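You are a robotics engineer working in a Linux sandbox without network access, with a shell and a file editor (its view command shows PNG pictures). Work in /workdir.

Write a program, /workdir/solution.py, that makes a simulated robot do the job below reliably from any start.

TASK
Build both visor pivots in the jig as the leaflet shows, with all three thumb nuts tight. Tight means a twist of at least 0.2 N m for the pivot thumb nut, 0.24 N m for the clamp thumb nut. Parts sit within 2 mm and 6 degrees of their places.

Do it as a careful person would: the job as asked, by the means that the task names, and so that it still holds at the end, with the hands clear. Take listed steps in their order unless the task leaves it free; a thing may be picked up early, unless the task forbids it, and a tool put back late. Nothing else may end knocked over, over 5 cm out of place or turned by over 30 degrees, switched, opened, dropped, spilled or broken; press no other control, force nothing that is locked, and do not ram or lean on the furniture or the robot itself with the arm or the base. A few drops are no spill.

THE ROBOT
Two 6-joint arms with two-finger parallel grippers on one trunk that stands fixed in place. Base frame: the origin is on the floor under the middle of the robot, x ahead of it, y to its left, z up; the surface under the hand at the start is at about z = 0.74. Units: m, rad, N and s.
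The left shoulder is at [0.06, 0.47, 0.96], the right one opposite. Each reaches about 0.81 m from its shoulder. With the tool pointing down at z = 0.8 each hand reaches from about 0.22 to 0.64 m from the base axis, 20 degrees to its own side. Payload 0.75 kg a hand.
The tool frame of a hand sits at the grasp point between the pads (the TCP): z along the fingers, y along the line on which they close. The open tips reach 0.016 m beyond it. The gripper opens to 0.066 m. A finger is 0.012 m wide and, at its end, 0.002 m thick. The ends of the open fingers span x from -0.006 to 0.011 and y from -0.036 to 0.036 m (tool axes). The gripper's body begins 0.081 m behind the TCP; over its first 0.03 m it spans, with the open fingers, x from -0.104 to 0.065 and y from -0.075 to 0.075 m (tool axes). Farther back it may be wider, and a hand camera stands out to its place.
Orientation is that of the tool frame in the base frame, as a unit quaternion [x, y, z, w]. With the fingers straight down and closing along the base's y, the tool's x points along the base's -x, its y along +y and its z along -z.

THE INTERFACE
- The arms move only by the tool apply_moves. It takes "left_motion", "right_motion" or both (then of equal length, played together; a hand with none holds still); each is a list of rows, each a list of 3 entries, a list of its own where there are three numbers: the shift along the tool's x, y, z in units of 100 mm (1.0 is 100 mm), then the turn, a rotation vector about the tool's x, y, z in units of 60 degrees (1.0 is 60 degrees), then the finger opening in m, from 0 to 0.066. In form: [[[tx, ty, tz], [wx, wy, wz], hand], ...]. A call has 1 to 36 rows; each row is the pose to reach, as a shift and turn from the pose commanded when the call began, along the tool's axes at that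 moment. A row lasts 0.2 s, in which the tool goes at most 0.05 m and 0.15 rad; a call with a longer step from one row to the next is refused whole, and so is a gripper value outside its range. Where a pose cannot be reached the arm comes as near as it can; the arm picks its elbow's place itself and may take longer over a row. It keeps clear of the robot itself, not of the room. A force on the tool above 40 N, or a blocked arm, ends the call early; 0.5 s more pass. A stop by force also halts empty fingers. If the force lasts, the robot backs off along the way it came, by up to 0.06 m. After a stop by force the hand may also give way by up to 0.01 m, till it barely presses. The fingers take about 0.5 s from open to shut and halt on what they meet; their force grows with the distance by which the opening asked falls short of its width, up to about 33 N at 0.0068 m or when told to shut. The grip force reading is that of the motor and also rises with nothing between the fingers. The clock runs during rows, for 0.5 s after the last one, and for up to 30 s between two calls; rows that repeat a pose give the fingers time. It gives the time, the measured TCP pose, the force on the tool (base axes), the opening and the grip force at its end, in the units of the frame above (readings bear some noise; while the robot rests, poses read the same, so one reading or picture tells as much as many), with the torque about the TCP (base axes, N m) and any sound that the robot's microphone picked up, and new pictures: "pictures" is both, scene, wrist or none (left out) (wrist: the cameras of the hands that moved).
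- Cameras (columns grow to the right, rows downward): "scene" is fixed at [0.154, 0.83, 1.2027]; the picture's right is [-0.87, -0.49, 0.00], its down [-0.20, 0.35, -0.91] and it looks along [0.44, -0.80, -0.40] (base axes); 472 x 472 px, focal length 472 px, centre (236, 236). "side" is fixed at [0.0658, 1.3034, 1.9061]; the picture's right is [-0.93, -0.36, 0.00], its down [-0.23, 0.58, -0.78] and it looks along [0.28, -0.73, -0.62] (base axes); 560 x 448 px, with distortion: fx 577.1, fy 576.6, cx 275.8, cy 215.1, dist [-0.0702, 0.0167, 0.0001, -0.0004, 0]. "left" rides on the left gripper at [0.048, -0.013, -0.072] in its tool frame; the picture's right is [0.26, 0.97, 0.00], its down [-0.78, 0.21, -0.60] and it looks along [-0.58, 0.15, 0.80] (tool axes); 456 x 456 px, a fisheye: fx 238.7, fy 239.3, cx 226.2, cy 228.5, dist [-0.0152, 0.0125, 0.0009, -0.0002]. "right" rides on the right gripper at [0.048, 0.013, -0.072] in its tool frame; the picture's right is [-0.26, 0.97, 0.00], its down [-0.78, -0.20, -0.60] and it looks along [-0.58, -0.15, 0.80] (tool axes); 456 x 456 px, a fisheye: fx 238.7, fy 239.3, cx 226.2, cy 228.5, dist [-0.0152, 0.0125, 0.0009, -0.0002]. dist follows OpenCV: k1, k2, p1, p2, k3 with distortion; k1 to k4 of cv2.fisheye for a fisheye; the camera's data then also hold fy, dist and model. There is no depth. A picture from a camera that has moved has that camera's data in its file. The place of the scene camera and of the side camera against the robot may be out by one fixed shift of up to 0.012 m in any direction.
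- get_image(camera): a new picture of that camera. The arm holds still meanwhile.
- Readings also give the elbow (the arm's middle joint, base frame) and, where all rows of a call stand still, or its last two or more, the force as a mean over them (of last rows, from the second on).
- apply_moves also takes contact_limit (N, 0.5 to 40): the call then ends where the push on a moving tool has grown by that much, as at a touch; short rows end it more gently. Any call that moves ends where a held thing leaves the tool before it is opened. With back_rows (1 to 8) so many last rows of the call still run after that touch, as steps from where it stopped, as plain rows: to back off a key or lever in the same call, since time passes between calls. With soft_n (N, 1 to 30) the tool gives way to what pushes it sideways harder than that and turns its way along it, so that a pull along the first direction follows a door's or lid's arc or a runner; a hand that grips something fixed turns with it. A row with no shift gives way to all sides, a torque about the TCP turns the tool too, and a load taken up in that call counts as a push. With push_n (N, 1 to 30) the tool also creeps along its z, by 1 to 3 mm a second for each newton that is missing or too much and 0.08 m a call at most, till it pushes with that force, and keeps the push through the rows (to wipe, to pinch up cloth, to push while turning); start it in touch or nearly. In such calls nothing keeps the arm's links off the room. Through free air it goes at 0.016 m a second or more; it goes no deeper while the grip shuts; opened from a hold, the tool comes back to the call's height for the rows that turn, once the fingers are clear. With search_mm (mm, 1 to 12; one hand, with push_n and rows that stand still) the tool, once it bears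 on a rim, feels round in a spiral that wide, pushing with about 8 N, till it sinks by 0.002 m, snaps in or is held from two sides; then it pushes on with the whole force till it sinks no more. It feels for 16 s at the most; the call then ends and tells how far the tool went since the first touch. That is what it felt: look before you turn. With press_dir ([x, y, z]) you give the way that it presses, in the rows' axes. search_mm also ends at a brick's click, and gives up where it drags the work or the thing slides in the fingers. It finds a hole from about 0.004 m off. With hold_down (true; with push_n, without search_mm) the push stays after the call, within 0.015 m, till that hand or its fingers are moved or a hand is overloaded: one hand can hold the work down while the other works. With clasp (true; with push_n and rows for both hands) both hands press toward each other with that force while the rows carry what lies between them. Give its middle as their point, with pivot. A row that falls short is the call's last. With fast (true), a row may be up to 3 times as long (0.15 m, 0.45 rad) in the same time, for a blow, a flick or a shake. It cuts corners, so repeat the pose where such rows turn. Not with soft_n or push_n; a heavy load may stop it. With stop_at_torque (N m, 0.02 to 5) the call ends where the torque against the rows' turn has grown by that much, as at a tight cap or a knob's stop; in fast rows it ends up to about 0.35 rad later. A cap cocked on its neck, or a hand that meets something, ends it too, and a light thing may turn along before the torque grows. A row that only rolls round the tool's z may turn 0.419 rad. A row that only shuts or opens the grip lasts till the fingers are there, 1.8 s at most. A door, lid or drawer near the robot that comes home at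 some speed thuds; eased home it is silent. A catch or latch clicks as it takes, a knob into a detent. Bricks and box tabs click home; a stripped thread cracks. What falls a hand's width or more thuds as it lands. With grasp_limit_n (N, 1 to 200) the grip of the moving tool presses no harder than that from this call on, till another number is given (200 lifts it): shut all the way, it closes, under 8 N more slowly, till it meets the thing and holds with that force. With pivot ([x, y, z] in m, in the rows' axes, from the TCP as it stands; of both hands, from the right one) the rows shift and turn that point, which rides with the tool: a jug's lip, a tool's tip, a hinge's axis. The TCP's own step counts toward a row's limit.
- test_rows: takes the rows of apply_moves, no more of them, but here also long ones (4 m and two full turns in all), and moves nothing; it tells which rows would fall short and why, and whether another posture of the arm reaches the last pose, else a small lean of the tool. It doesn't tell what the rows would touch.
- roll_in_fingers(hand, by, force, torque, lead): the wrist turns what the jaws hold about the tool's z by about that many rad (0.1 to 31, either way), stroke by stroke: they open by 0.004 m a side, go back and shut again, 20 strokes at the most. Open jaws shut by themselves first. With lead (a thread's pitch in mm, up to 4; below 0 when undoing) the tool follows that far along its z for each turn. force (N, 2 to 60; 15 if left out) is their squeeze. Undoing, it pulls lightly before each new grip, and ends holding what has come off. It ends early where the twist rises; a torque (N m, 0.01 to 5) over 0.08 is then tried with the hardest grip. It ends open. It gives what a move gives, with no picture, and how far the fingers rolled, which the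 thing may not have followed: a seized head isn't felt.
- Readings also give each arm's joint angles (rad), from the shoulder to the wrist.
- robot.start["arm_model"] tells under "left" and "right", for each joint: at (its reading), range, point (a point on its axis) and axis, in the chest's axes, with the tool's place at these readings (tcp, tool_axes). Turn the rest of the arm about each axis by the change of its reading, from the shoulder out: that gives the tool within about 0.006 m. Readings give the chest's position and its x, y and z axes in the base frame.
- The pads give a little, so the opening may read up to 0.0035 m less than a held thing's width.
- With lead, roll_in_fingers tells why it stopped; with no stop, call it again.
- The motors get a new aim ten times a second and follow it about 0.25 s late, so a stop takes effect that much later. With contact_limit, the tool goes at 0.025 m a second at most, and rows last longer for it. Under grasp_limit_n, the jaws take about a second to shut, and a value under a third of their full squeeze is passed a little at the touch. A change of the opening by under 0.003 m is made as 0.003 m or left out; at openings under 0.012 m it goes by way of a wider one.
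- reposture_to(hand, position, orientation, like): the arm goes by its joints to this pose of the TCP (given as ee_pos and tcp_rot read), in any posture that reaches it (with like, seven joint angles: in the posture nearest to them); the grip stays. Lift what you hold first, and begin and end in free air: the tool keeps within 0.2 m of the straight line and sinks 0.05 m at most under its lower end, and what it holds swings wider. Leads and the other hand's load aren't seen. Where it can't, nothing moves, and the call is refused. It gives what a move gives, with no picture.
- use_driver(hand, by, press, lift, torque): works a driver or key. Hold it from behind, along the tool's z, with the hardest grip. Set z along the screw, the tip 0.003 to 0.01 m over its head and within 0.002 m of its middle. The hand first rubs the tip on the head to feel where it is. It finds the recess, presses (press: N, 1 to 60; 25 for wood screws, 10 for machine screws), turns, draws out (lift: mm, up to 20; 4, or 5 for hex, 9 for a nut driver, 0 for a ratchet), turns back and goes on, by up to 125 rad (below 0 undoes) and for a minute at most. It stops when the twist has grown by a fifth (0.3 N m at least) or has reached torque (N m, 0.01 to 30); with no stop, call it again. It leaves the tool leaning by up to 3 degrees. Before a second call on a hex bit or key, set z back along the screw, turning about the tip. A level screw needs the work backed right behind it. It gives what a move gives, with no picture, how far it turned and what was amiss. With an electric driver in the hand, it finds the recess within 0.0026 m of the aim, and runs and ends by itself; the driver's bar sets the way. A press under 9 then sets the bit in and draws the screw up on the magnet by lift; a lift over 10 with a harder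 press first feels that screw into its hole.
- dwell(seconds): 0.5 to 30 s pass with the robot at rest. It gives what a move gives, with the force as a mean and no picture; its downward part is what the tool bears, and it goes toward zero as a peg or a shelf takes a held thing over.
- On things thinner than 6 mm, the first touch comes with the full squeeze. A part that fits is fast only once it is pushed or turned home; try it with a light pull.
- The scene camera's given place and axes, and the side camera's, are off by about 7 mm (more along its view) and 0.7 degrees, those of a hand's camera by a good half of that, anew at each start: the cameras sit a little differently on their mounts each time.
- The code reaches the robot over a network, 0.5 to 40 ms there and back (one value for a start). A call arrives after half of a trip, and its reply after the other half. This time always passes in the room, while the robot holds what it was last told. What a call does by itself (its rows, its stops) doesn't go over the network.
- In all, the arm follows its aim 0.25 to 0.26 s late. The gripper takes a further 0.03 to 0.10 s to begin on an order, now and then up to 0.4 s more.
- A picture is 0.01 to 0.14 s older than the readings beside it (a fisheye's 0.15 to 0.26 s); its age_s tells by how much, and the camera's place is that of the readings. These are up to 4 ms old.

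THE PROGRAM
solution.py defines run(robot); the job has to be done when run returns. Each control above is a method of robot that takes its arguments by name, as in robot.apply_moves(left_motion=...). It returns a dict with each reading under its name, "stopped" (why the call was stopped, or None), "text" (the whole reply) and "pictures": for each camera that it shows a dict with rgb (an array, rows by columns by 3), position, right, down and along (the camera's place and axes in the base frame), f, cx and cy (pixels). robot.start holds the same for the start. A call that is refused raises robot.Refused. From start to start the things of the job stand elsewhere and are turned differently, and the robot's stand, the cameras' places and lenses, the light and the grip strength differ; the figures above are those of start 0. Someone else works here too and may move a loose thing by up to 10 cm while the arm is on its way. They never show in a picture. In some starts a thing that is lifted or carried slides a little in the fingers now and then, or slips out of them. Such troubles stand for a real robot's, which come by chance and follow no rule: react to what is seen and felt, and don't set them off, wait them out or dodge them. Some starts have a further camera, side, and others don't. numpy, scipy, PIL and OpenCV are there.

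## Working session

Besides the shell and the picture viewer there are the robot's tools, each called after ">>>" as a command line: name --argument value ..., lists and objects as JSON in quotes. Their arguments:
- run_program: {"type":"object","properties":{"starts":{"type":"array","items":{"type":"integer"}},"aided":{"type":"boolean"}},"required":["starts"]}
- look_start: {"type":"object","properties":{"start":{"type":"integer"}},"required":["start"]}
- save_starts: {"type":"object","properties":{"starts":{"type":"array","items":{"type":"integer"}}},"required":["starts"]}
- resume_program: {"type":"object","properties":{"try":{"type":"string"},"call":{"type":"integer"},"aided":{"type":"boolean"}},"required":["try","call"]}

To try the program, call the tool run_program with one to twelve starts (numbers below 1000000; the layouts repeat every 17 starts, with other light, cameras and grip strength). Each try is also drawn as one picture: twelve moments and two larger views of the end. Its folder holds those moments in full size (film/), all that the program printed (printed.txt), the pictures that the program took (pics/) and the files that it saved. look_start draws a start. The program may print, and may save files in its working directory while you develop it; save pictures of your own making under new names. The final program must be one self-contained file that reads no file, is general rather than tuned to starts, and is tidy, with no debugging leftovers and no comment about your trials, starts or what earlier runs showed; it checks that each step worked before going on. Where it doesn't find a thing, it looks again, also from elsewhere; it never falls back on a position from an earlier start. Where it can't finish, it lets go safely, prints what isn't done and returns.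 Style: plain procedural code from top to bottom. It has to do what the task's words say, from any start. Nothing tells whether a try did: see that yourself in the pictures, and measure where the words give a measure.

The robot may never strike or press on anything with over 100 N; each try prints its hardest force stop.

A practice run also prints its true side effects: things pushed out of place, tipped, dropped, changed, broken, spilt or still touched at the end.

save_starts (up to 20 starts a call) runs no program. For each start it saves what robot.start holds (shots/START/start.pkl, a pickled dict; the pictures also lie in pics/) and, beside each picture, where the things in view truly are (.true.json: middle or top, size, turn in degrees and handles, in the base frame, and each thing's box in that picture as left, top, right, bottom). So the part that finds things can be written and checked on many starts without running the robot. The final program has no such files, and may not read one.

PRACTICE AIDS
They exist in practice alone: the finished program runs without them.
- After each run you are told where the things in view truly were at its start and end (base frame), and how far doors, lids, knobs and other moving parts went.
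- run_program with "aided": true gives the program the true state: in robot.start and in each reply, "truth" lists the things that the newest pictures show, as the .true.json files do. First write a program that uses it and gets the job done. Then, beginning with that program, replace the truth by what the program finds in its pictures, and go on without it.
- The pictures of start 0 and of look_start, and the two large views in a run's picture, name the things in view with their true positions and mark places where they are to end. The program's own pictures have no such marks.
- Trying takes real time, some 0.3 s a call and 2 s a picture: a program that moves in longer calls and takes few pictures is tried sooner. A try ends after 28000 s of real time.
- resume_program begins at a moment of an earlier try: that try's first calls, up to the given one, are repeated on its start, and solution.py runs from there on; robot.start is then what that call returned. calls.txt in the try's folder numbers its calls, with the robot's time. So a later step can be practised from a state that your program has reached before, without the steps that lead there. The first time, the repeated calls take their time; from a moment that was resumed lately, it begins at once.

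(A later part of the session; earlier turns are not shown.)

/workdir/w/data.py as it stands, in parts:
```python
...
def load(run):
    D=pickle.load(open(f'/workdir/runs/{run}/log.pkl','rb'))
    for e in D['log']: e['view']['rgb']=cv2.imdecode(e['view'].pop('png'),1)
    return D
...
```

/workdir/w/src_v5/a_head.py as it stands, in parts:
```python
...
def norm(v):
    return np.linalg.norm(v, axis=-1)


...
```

View /workdir/runs/028_start64/film.png

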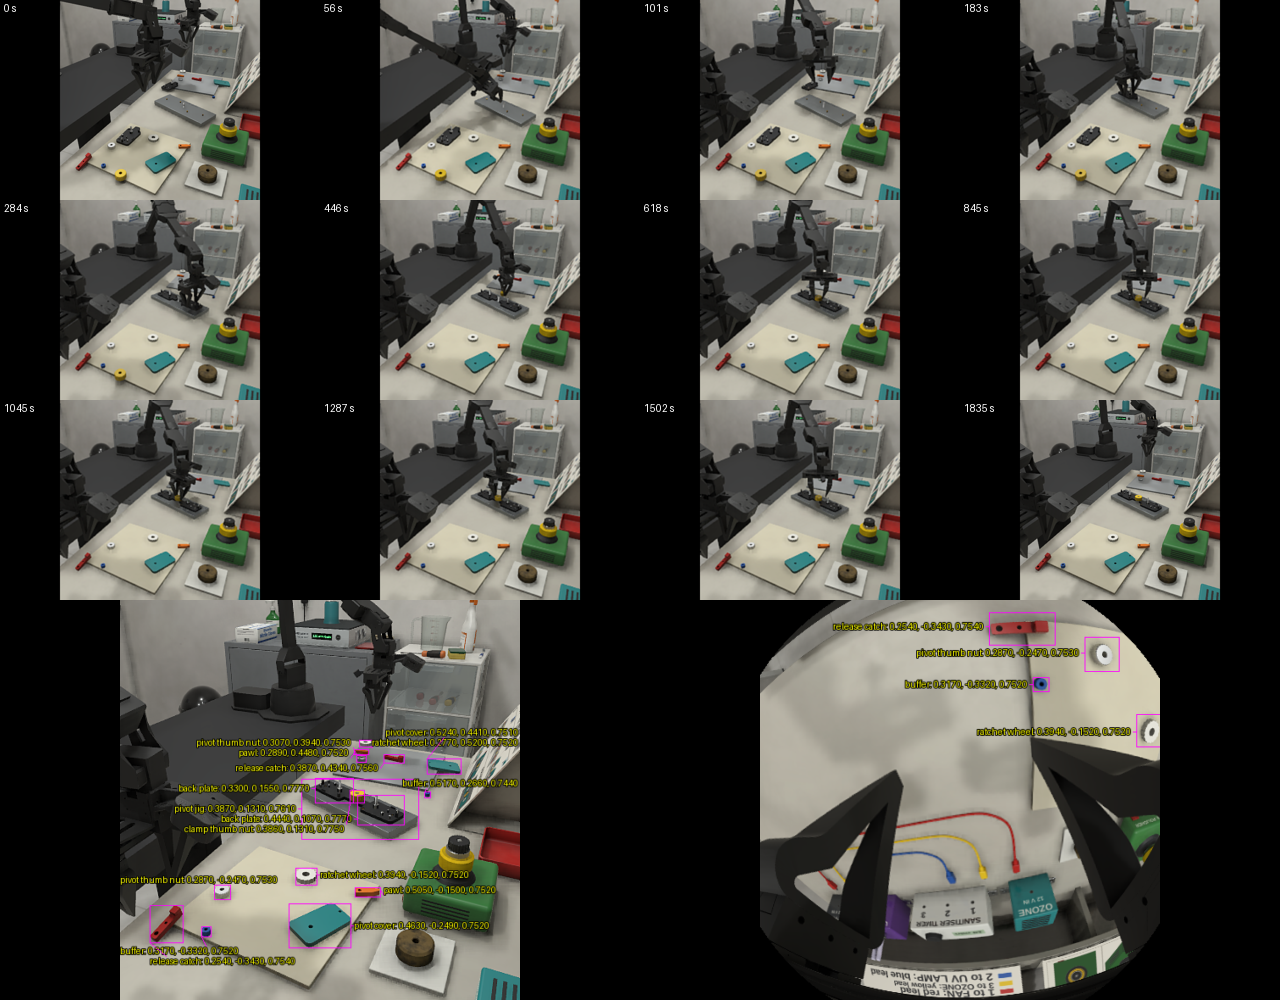

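```bash
cd /workdir && python - <<'E'
import pickle,numpy as np
for r in ('028_start65','028_start68','028_start70','028_start60','028_start66','027_start48'):
    D=pickle.load(open(f'runs/{r}/log.pkl','rb'));last=None;o=[]
    for e in D['log']:
        L=e['truth'] or [];P=[t for t in L if t['name']=='back plate'];C=[t for t in L if t['name']=='clamp thumb nut'];J=[t for t in L if t['name']=='pivot jig']
        if len(P)==2 and C and J and all(p['centre'][2]>.775 for p in P):
            s=tuple((round(p['centre'][2]*1e3),round(p['foot_top_z'][0]*1e3),round(p['foot_top_z'][1]*1e3),(p['yaw']-J[0]['yaw']+90)%180-90) for p in P)+(round(C[0]['foot_top_z'][0]*1e3),round(C[0]['foot_top_z'][1]*1e3),)
            k=tuple(x[:3] if isinstance(x,tuple) else x for x in s)
            if k!=last: o.append((e['call'],s,(C[0]['yaw']-J[0]['yaw']+180)%360-180))
            last=k
    print(r);[print('  ',x) for x in o[3:16]]
print(C[0],P[0],J[0],sep='\n')
E
python w/t_nuts.py 028 | grep -A1 -E "start(70|68|65|75|61)" | cut -c1-250
```

```text
028_start65
   (132, ((777, 759, 796, 0.0), (777, 759, 796, 0.0), 738, 769), 175.0)
   (142, ((777, 759, 796, 0.0), (777, 759, 796, 0.0), 740, 756), -22.0)
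   (151, ((777, 759, 796, 0.0), (777, 759, 796, 0.0), 793, 810), -21.0)
   (155, ((777, 759, 796, 0.0), (777, 759, 796, 0.0), 777, 794), -20.0)
   (161, ((777, 759, 796, 0.0), (777, 759, 796, 0.0), 774, 790), -20.0)
   (169, ((777, 759, 796, 0.0), (777, 759, 796, 0.0), 773, 789), 29.0)
   (178, ((777, 759, 796, 0.0), (777, 759, 796, 0.0), 772, 788), 87.0)
   (186, ((777, 759, 796, 0.0), (777, 759, 796, 0.0), 771, 787), 145.0)
   (194, ((777, 759, 796, 0.0), (777, 759, 796, 0.0), 770, 786), -157.0)
   (202, ((777, 759, 796, 0.0), (777, 759, 796, 0.0), 769, 785), -96.0)
   (210, ((777, 759, 796, 0.0), (777, 759, 796, 0.0), 768, 784), -42.0)
   (218, ((777, 759, 796, 0.0), (777, 759, 796, 0.0), 767, 783), 10.0)
   (227, ((778, 759, 796, 0.0), (778, 759, 796, 0.0), 767, 783), -32.0)
028_start68
   (180, ((777, 759, 796, 0.0), (777, 759, 796, 0.0), 748, 764), -40.0)
   (193, ((777, 759, 796, 0.0), (777, 759, 796, 0.0), 793, 809), -14.0)
   (196, ((777, 759, 796, 0.0), (777, 759, 796, 0.0), 779, 795), -14.0)
   (202, ((777, 759, 796, 0.0), (777, 759, 796, 0.0), 774, 790), -15.0)
   (210, ((777, 759, 796, 0.0), (777, 759, 796, 0.0), 773, 789), 38.0)
   (218, ((777, 759, 796, 0.0), (777, 759, 796, 0.0), 772, 788), 89.0)
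   (226, ((777, 759, 796, 0.0), (777, 759, 796, 0.0), 771, 787), 140.0)
   (234, ((777, 759, 796, 0.0), (777, 759, 796, 0.0), 770, 786), -163.0)
   (242, ((777, 759, 796, 0.0), (777, 759, 796, 0.0), 769, 785), -103.0)
   (251, ((777, 759, 796, 0.0), (777, 759, 796, 0.0), 768, 784), -43.0)
   (259, ((777, 759, 796, 0.0), (777, 759, 796, 0.0), 767, 783), 16.0)
   (268, ((778, 759, 796, 0.0), (778, 759, 796, 0.0), 767, 783), -24.0)
028_start70
   (115, ((777, 759, 796, 0.0), (777, 759, 796, 0.0), 738, 770), 148.0)
   (126, ((777, 759, 796, 0.0), (777, 759, 796, 0.0), 742, 773), 147.0)
   (137, ((777, 759, 796, 0.0), (777, 759, 796, 0.0), 740, 756), 41.0)
   (146, ((777, 759, 796, 0.0), (777, 759, 796, 0.0), 790, 807), 80.0)
   (152, ((777, 759, 796, 0.0), (777, 759, 796, 0.0), 777, 794), 80.0)
   (159, ((777, 759, 796, 0.0), (777, 759, 796, 0.0), 774, 790), 81.0)
   (167, ((777, 759, 796, 0.0), (777, 759, 796, 0.0), 773, 789), 135.0)
   (175, ((777, 759, 796, 0.0), (777, 759, 796, 0.0), 772, 788), -165.0)
   (183, ((777, 759, 796, 0.0), (777, 759, 796, 0.0), 771, 787), -105.0)
   (191, ((777, 759, 796, 0.0), (777, 759, 796, 0.0), 770, 786), -45.0)
   (199, ((777, 759, 796, 0.0), (777, 759, 796, 0.0), 769, 785), 14.0)
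   (207, ((777, 759, 796, 0.0), (777, 759, 796, 0.0), 768, 784), 74.0)
   (215, ((777, 759, 796, 0.0), (777, 759, 796, 0.0), 767, 783), 133.0)
028_start60
   (122, ((777, 759, 796, 0.0), (777, 759, 796, 0.0), 741, 758), -130.0)
   (129, ((777, 759, 796, 0.0), (777, 759, 796, 0.0), 740, 756), -130.0)
   (139, ((777, 759, 796, 0.0), (777, 759, 796, 0.0), 791, 807), -105.0)
   (143, ((777, 759, 796, 0.0), (777, 759, 796, 0.0), 778, 795), -105.0)
   (149, ((777, 759, 796, 0.0), (777, 759, 796, 0.0), 774, 790), -105.0)
   (157, ((777, 759, 796, 0.0), (777, 759, 796, 0.0), 773, 789), -55.0)
   (165, ((777, 759, 796, 0.0), (777, 759, 796, 0.0), 772, 788), 2.0)
   (173, ((777, 759, 796, 0.0), (777, 759, 796, 0.0), 771, 787), 62.0)
   (181, ((777, 759, 796, 0.0), (777, 759, 796, 0.0), 770, 786), 122.0)
   (189, ((777, 759, 796, 0.0), (777, 759, 796, 0.0), 769, 785), -177.0)
   (197, ((777, 759, 796, 0.0), (777, 759, 796, 0.0), 768, 784), -117.0)
   (205, ((777, 759, 796, 0.0), (777, 759, 796, 0.0), 767, 783), -58.0)
   (214, ((778, 759, 796, 0.0), (778, 759, 796, 0.0), 767, 783), -113.0)
028_start66
   (141, ((777, 759, 796, 0.0), (777, 759, 796, 0.0), 740, 756), -14.0)
   (151, ((777, 759, 796, 0.0), (777, 759, 796, 0.0), 792, 808), 0.0)
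   (155, ((777, 759, 796, 0.0), (777, 759, 796, 0.0), 782, 798), 0.0)
   (159, ((777, 759, 796, 0.0), (777, 759, 796, 0.0), 779, 796), 0.0)
   (161, ((777, 759, 796, 0.0), (777, 759, 796, 0.0), 778, 794), 0.0)
   (168, ((777, 759, 796, 0.0), (777, 759, 796, 0.0), 774, 790), 0.0)
   (176, ((777, 759, 796, 0.0), (777, 759, 796, 0.0), 773, 789), 58.0)
   (185, ((777, 759, 796, 0.0), (777, 759, 796, 0.0), 772, 788), 118.0)
   (193, ((777, 759, 796, 0.0), (777, 759, 796, 0.0), 771, 787), 178.0)
   (202, ((777, 759, 796, 0.0), (777, 759, 796, 0.0), 770, 786), -122.0)
   (210, ((777, 759, 796, 0.0), (777, 759, 796, 0.0), 769, 785), -62.0)
   (218, ((777, 759, 796, 0.0), (777, 759, 796, 0.0), 768, 784), -7.0)
   (226, ((777, 759, 796, 0.0), (777, 759, 796, 0.0), 767, 783), 46.0)
027_start48
   (454, ((777, 759, 796, 0.0), (777, 759, 796, 1.0), 767, 783), 32.0)
   (463, ((778, 759, 796, 0.0), (778, 759, 796, 1.0), 767, 783), -11.0)
   (504, ((777, 759, 796, 0.0), (777, 759, 796, 1.0), 767, 783), 35.0)
   (512, ((778, 759, 796, 0.0), (778, 759, 797, 0.0), 767, 783), -52.0)
   (526, ((778, 759, 796, 0.0), (778, 759, 796, 0.0), 767, 783), -49.0)
   (547, ((778, 759, 796, 0.0), (778, 759, 797, -1.0), 767, 783), -55.0)
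   (575, ((778, 759, 796, 0.0), (778, 759, 796, -1.0), 767, 783), 2.0)
   (583, ((778, 759, 796, 0.0), (778, 759, 797, -1.0), 767, 783), -55.0)
   (602, ((778, 759, 796, 0.0), (778, 759, 796, 0.0), 767, 783), -50.0)
   (618, ((778, 759, 796, 0.0), (778, 759, 797, -1.0), 767, 783), -50.0)
   (632, ((778, 759, 796, 0.0), (778, 759, 796, -1.0), 767, 783), -45.0)
   (647, ((777, 759, 796, 0.0), (777, 759, 796, -1.0), 767, 783), 31.0)
   (655, ((778, 759, 796, 0.0), (778, 759, 796, -1.0), 767, 783), -28.0)
{'name': 'clamp thumb nut', 'centre': [0.407, 0.176, 0.775], 'size': [0.032, 0.032, 0.016], 'yaw': 86.0, 'tilt': 0, 'foot_top_z': [0.767, 0.783]}
{'name': 'back plate', 'centre': [0.375, 0.23, 0.778], 'size': [0.104, 0.055, 0.037], 'yaw': 120.0, 'tilt': 0, 'foot_top_z': [0.759, 0.796]}
{'name': 'pivot jig', 'centre': [0.407, 0.176, 0.761], 'size': [0.26, 0.1, 0.043], 'yaw': 120.0, 'tilt': 0, 'foot_top_z': [0.74, 0.783]}
028_start61 246-250:0.47
    clamp0 224:+31 232:+91 243:+30 262:+29
--
028_start65 230-234:0.52 765-772:0.38 878-882:0.12 899-914:0.38 922-934:0.39
    clamp0 210:-42 218:+10 227:-32 245:-33 469:-32
--
028_start68 271-277:0.48
    clamp0 251:-43 259:+16 268:-24 287:-41
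028_start70 228-239:0.44 274-280:0.55 843-854:0.38 967-972:0.38
    clamp0 207:+74 215:+133 225:+75 249:+57 262:+158 .. 271:+39 454:+43 498:+50 541:+56 719:+62 858:+66 939:+70
--
028_start75 387-392:0.47
    clamp0 366:-146 374:-88 384:-145 403:-151 624:-152 .. 629:-151 780:-151 876:-151
```

```bash
cd /workdir && python - <<'E'
import pickle,numpy as np,glob,re
for r in sorted(glob.glob('runs/028*')):
    D=pickle.load(open(f'{r}/log.pkl','rb'));o=[]
    for l in open(r+'/dbg.txt'):
        if 'WATCH' in l: o.append(l.split('WATCH')[1].strip())
    print(r[-7:],o)
E
python w/t_nuts.py 028 | grep -E "start|clamp" | cut -c1-220; python w/t_nuts.py 018 | grep -E "clamp" | cut -c1-200
```

```text
start60 ['1.66 Fz 12.1 [-0.7  0.3 -0.9]', '0.67 Fz 10.8 [ 0.4 -0.1 -0.3]', '0.65 Fz 10.9 [ 0.3 -0.9 -0.1]', '5.42 Fz 14.5 [ 0.8 -1.1 -0.5]', '5.94 Fz 14.4 [ 1.2 -0.2 -0.3]', '6.52 Fz 14.6 [-0.5  0.1 -0.3]']
start61 ['-1.11 Fz 11.8 [-1.   0.9 -0.4]']
start62 ['6.63 Fz 11.2 [-0.8  0.6 -0.4]', '7.26 Fz 10.7 [-0.1 -0.3 -0.5]', '-6.95 Fz 11.9 [-0.4  1.5 -1.1]']
start63 ['-6.08 Fz 13.5 [ 0.2  0.8 -1.2]']
start64 []
start65 ['0.02 Fz 11.6 [-0.8  0.4 -0.4]']
start66 ['4.16 Fz 8.8 [-0.8  1.6 -0. ]', '-6.55 Fz 11.6 [ 1.9 -1.8 -0.4]']
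start68 ['0.25 Fz 13.0 [ 0.2  1.4 -0.1]']
start70 ['2.79 Fz 12.1 [ 0.8 -1.8 -0.4]', '0.20 Fz 12.4 [-0.4 -0.9 -0.4]']
start72 ['5.31 Fz 11.2 [-1.1  0.3  0. ]', '5.91 Fz 11.5 [-1.1  1.  -0.9]', '2.97 Fz 10.0 [-0.6  0.3  0.3]', '7.14 Fz 9.9 [-1.4 -0.1 -0.7]', '4.29 Fz 11.5 [-1.1  1.1 -1. ]', '5.64 Fz 10.0 [-0.7 -0.3 -0.3]']
start73 ['3.88 Fz 12.5 [ 0.8 -0.  -0.2]', '4.31 Fz 10.4 [0.4 1.1 0.1]', '3.84 Fz 9.9 [-0.7 -0.4 -0.4]', '3.95 Fz 10.1 [-1.3  1.5 -0.4]', '3.23 Fz 8.0 [ 1.   0.3 -1.2]', '3.88 Fz 12.6 [-0.7  0.8 -0.1]']
start75 ['0.03 Fz 10.7 [-0.8  0.9 -1.4]']
028_start60 217-225:0.47 262-265:0.43 300-303:0.45 338-342:0.46 378-381:0.45 417-420:0.47 455-460:0.44 978-990:0.38 1102-1105:0.40
    clamp0 197:-117 205:-58 214:-113 235:-128 240:-127 .. 249:-35 297:-146 352:-141 391:-140 435:-137 514:-147 596:-143 681:-137 819:-132 916:-127 958:-122 1065:-119
028_start61 246-250:0.47
    clamp0 224:+31 232:+91 243:+30 262:+29
028_start62 236-251:0.39 260-261:0.42 297-306:0.48 344-346:0.43 914-922:0.41 1053-1060:0.46
    clamp0 215:+53 224:+113 233:+73 257:+42 271:+47 .. 276:+48 322:+48 398:+50 584:+54 771:+59 1016:+63
028_start63 198-213:0.35 221-231:0.43 813-822:0.40 920-935:0.32 943-958:0.38 1001-1009:0.40
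    clamp0 178:-94 186:-35 195:-111 218:-128 241:-122 .. 280:-121 346:-119 400:-115 559:-111 701:-110 868:-112 940:-112 962:-113
028_start64 237-252:0.18 261-276:0.16 284-299:0.17 307-322:0.15 330-334:0.14 351-366:0.17 374-389:0.20 397-412:0.16 420-435:0.18 443-458:0.17 466-470:0.14 486-501:0.17 509-513:0.12 537-552:0.19 560-575:0.18 583-598:0.20 
    clamp0 226:+101 234:+165 258:+118 281:+73 304:+27 .. 327:-18 394:-68 475:+149 526:-166 603:+110 670:-177 737:+134 777:-163 843:+150 909:+104 990:-41 1078:-26 1144:-78 1199:-103 1276:-177 1368:+5 1424:-16 1455:-13
028_start65 230-234:0.52 765-772:0.38 878-882:0.12 899-914:0.38 922-934:0.39
    clamp0 210:-42 218:+10 227:-32 245:-33 469:-32
028_start66 238-253:0.41 261-265:0.43 300-307:0.47 865-880:0.36 888-903:0.34 998-1013:0.36 1021-1031:0.38
    clamp0 218:-7 226:+46 235:-13 258:-31 275:-27 .. 288:+80 361:-27 493:-21 637:-17 697:-14 797:-12 953:-10
028_start68 271-277:0.48
    clamp0 251:-43 259:+16 268:-24 287:-41
028_start70 228-239:0.44 274-280:0.55 843-854:0.38 967-972:0.38
    clamp0 207:+74 215:+133 225:+75 249:+57 262:+158 .. 271:+39 454:+43 498:+50 541:+56 719:+62 858:+66 939:+70
028_start72 287-302:0.37 310-325:0.41 360-364:0.42 399-414:0.41 422-423:0.45 458-462:0.45 497-508:0.43 543-545:0.47 580-582:0.43 1034-1049:0.34 1057-1072:0.34 1080-1095:0.35 1194-1209:0.36 1217-1232:0.35
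    clamp0 267:+22 275:+83 284:+31 307:+0 340:+1 .. 348:+104 387:+103 446:+104 485:+103 540:-2 586:-4 680:+1 777:+3 814:+8 941:+13 998:+17 1158:+22 1166:+21
028_start73 288-303:0.42 311-318:0.42 353-368:0.40 378-386:0.44 421-436:0.40 444-452:0.50 487-497:0.43 532-538:0.44 577-586:0.41 597-604:0.48 639-647:0.47 1098-1113:0.37 1121-1136:0.36 1235-1237:0.38
    clamp0 268:-141 276:-89 285:-142 308:-159 328:-156 .. 341:-68 409:-70 475:-67 529:-156 594:-158 651:-162 754:-160 834:-156 912:-154 993:-146 1078:-142 1206:-142
028_start75 387-392:0.47
    clamp0 366:-146 374:-88 384:-145 403:-151 624:-152 .. 629:-151 780:-151 876:-151
    clamp0 447:+85 455:+144 465:+85 476:+84 847:+83 921:+84 1156:+83
    clamp0 272:+31 280:+86 289:+39 298:+35 824:+36
    clamp0 202:-118 210:-58 219:-133 232:-149 296:-148 .. 317:-147 471:-143 622:-141 798:-137 1054:-134
    clamp0 215:-9 223:+40 232:-5 250:-21 309:-20 .. 470:-19 658:-15 764:-13
    clamp0 219:-149 227:-89 236:-137 246:-146 1084:-145
    clamp0 212:-50 220:-1 229:-13 241:-27 284:-26 .. 373:-25 544:-21 837:-17
    clamp0 215:+30 223:+79 233:+41 250:+29 272:+30 .. 319:+31 386:+35 491:+39 554:+43 725:+47 765:+48
    clamp0 275:-65 283:-8 292:-42 311:-59 349:-58 .. 534:-57 685:-52 773:-48 851:-43 1008:-41
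    clamp0 187:-73 195:-13 204:-66 272:-65 366:-64 420:-63 498:-62 536:-61 764:-60
    clamp0 211:-153 219:-104 228:-147
    clamp0 542:+20 550:+80 559:+30 568:+24
    clamp0 213:+73 221:+124 230:+104 251:+85 302:+86 .. 330:+87 447:+91 530:+94 641:+94 746:+98 926:+100 986:+101
```

```bash
cd /workdir && cat > w/t_phase.py <<'E'
import pickle,numpy as np,glob,re,sys
rows=[]
for r in sorted(sum((glob.glob('runs/%s*'%a) for a in sys.argv[1:]),[])):
    try: D=pickle.load(open(f'{r}/log.pkl','rb'))
    except Exception: continue
    seq=[]
    for e in D['log']:
        L=e['truth'] or [];C=[t for t in L if t['name']=='clamp thumb nut'];J=[t for t in L if t['name']=='pivot jig']
        if C and J and np.linalg.norm(np.array(C[0]['centre'][:2])-J[0]['centre'][:2])<.005:
            seq.append((e['call'],e['tag'],round(C[0]['foot_top_z'][0]*1e3),(C[0]['yaw']-J[0]['yaw']+180)%360-180))
    txt=open(r+'/dbg.txt').read()
    tw=[int(m[1]) for m in re.finditer(r"\[(\d+) \d+s\] +twist",txt)]
    if not seq or not tw: continue
    w=lambda a:(a+180)%360-180
    on=[s for s in seq if s[1]=='over' and s[0]<tw[0]];st=[s for s in seq if s[1]=='placed' and s[0]<tw[0]];af=[s for s in seq if s[0]>tw[0]]
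    if not on or not af: continue
    gap=[m[1] for m in re.finditer(r"in hand clamp .* gap (\S+)",txt)]
    e=st[0][3];tight=min(w(s[3]-e) for s in af[:3])
    v=[x for x in D['log'] if x['call']==on[-1][0]][0]
    rows.append((e%60,r[5:],'peck %+d z%d'%(w(on[-1][3]-e),on[-1][2]),'engage %d z%d'%(e,st[0][2]),'stop %+d'%w(st[-1][3]-e),'tight %+d'%tight,'end %+d'%w(af[-1][3]-e),'gap',gap[-1]))
for r in sorted(rows): print(*r)
E
python w/t_phase.py 016 017 018 028
```

```text
0.0 017_start37 peck -1 z781 engage -120 z774 stop -81 tight -89 end -89 gap 29.9
0.0 028_start66 peck +0 z778 engage 0 z774 stop -13 tight -31 end -10 gap 30.1
1.0 017_start34 peck +0 z779 engage -59 z772 stop -20 tight +59 end +59 gap 30.0
2.0 017_start35 peck +1 z782 engage -58 z774 stop -65 tight -21 end -10 gap 30.8
2.0 018_start42 peck +1 z777 engage 62 z774 stop -23 tight -27 end -26 gap 30.2
4.0 018_start44 peck +0 z782 engage 4 z774 stop -9 tight -25 end -17 gap 30.4
11.0 017_start40 peck +0 z783 engage 71 z774 stop +102 tight -134 end -33 gap 30.7
14.0 018_start43 peck +1 z778 engage -106 z774 stop -27 tight -43 end -28 gap 29.9
15.0 018_start52 peck +0 z777 engage -45 z774 stop -21 tight -21 end -15 gap 30.1
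15.0 028_start60 peck +0 z778 engage -105 z774 stop -8 tight -23 end -14 gap 30.3
20.0 017_start36 peck +0 z778 engage 80 z774 stop -96 tight -16 end -19 gap 30.8
21.0 028_start70 peck -1 z777 engage 81 z774 stop -6 tight -24 end -11 gap 30.7
23.0 028_start63 peck -1 z778 engage -97 z774 stop -14 tight -31 end -16 gap 30.8
29.0 028_start62 peck +0 z780 engage 89 z774 stop -16 tight -47 end -26 gap 30.1
33.0 018_start55 peck +0 z777 engage 33 z774 stop -3 tight -9 end -9 gap 30.1
33.0 028_start72 peck +0 z777 engage 33 z774 stop -2 tight -33 end -12 gap 30.4
36.0 028_start61 peck +2 z778 engage 36 z774 stop -6 tight -7 end -7 gap 30.7
40.0 028_start65 peck +0 z777 engage -20 z774 stop -12 tight -13 end -12 gap 30.4
41.0 028_start64 peck +0 z778 engage 101 z767 stop +64 tight -74 end -114 gap 30.8
43.0 018_start45 peck +1 z779 engage -137 z774 stop +0 tight -9 end -8 gap 30.8
45.0 028_start68 peck +1 z779 engage -15 z774 stop -9 tight -26 end -26 gap 29.9
47.0 018_start51 peck +0 z780 engage -13 z774 stop -29 tight -46 end -28 gap 30.0
48.0 018_start41 peck +0 z780 engage 108 z774 stop -23 tight -24 end -25 gap 30.4
52.0 018_start48 peck +0 z778 engage -8 z774 stop -5 tight -19 end -9 gap 30.6
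54.0 028_start75 peck +2 z776 engage -126 z774 stop -19 tight -25 end -25 gap 30.8
57.0 018_start57 peck -1 z778 engage 117 z774 stop -13 tight -32 end -16 gap 30.2
57.0 028_start73 peck -3 z777 engage -123 z774 stop -19 tight -36 end -19 gap 30.6
58.0 018_start50 peck +0 z779 engage 58 z774 stop -17 tight -29 end -10 gap 30.0
58.0 018_start54 peck +0 z777 engage -122 z774 stop -25 tight -25 end -25 gap 30.2
```

```bash
cd /workdir; ls; wc -l src/*.py
```

```text
build.py
pics
runs
shots
solution.py
src
start0
w
    73 src/a_head.py
   348 src/b_arm.py
   339 src/c_cam.py
   224 src/d_find.py
    48 src/dev.py
   113 src/e_part.py
   308 src/f_grip.py
   638 src/g_work.py
  2091 total
```

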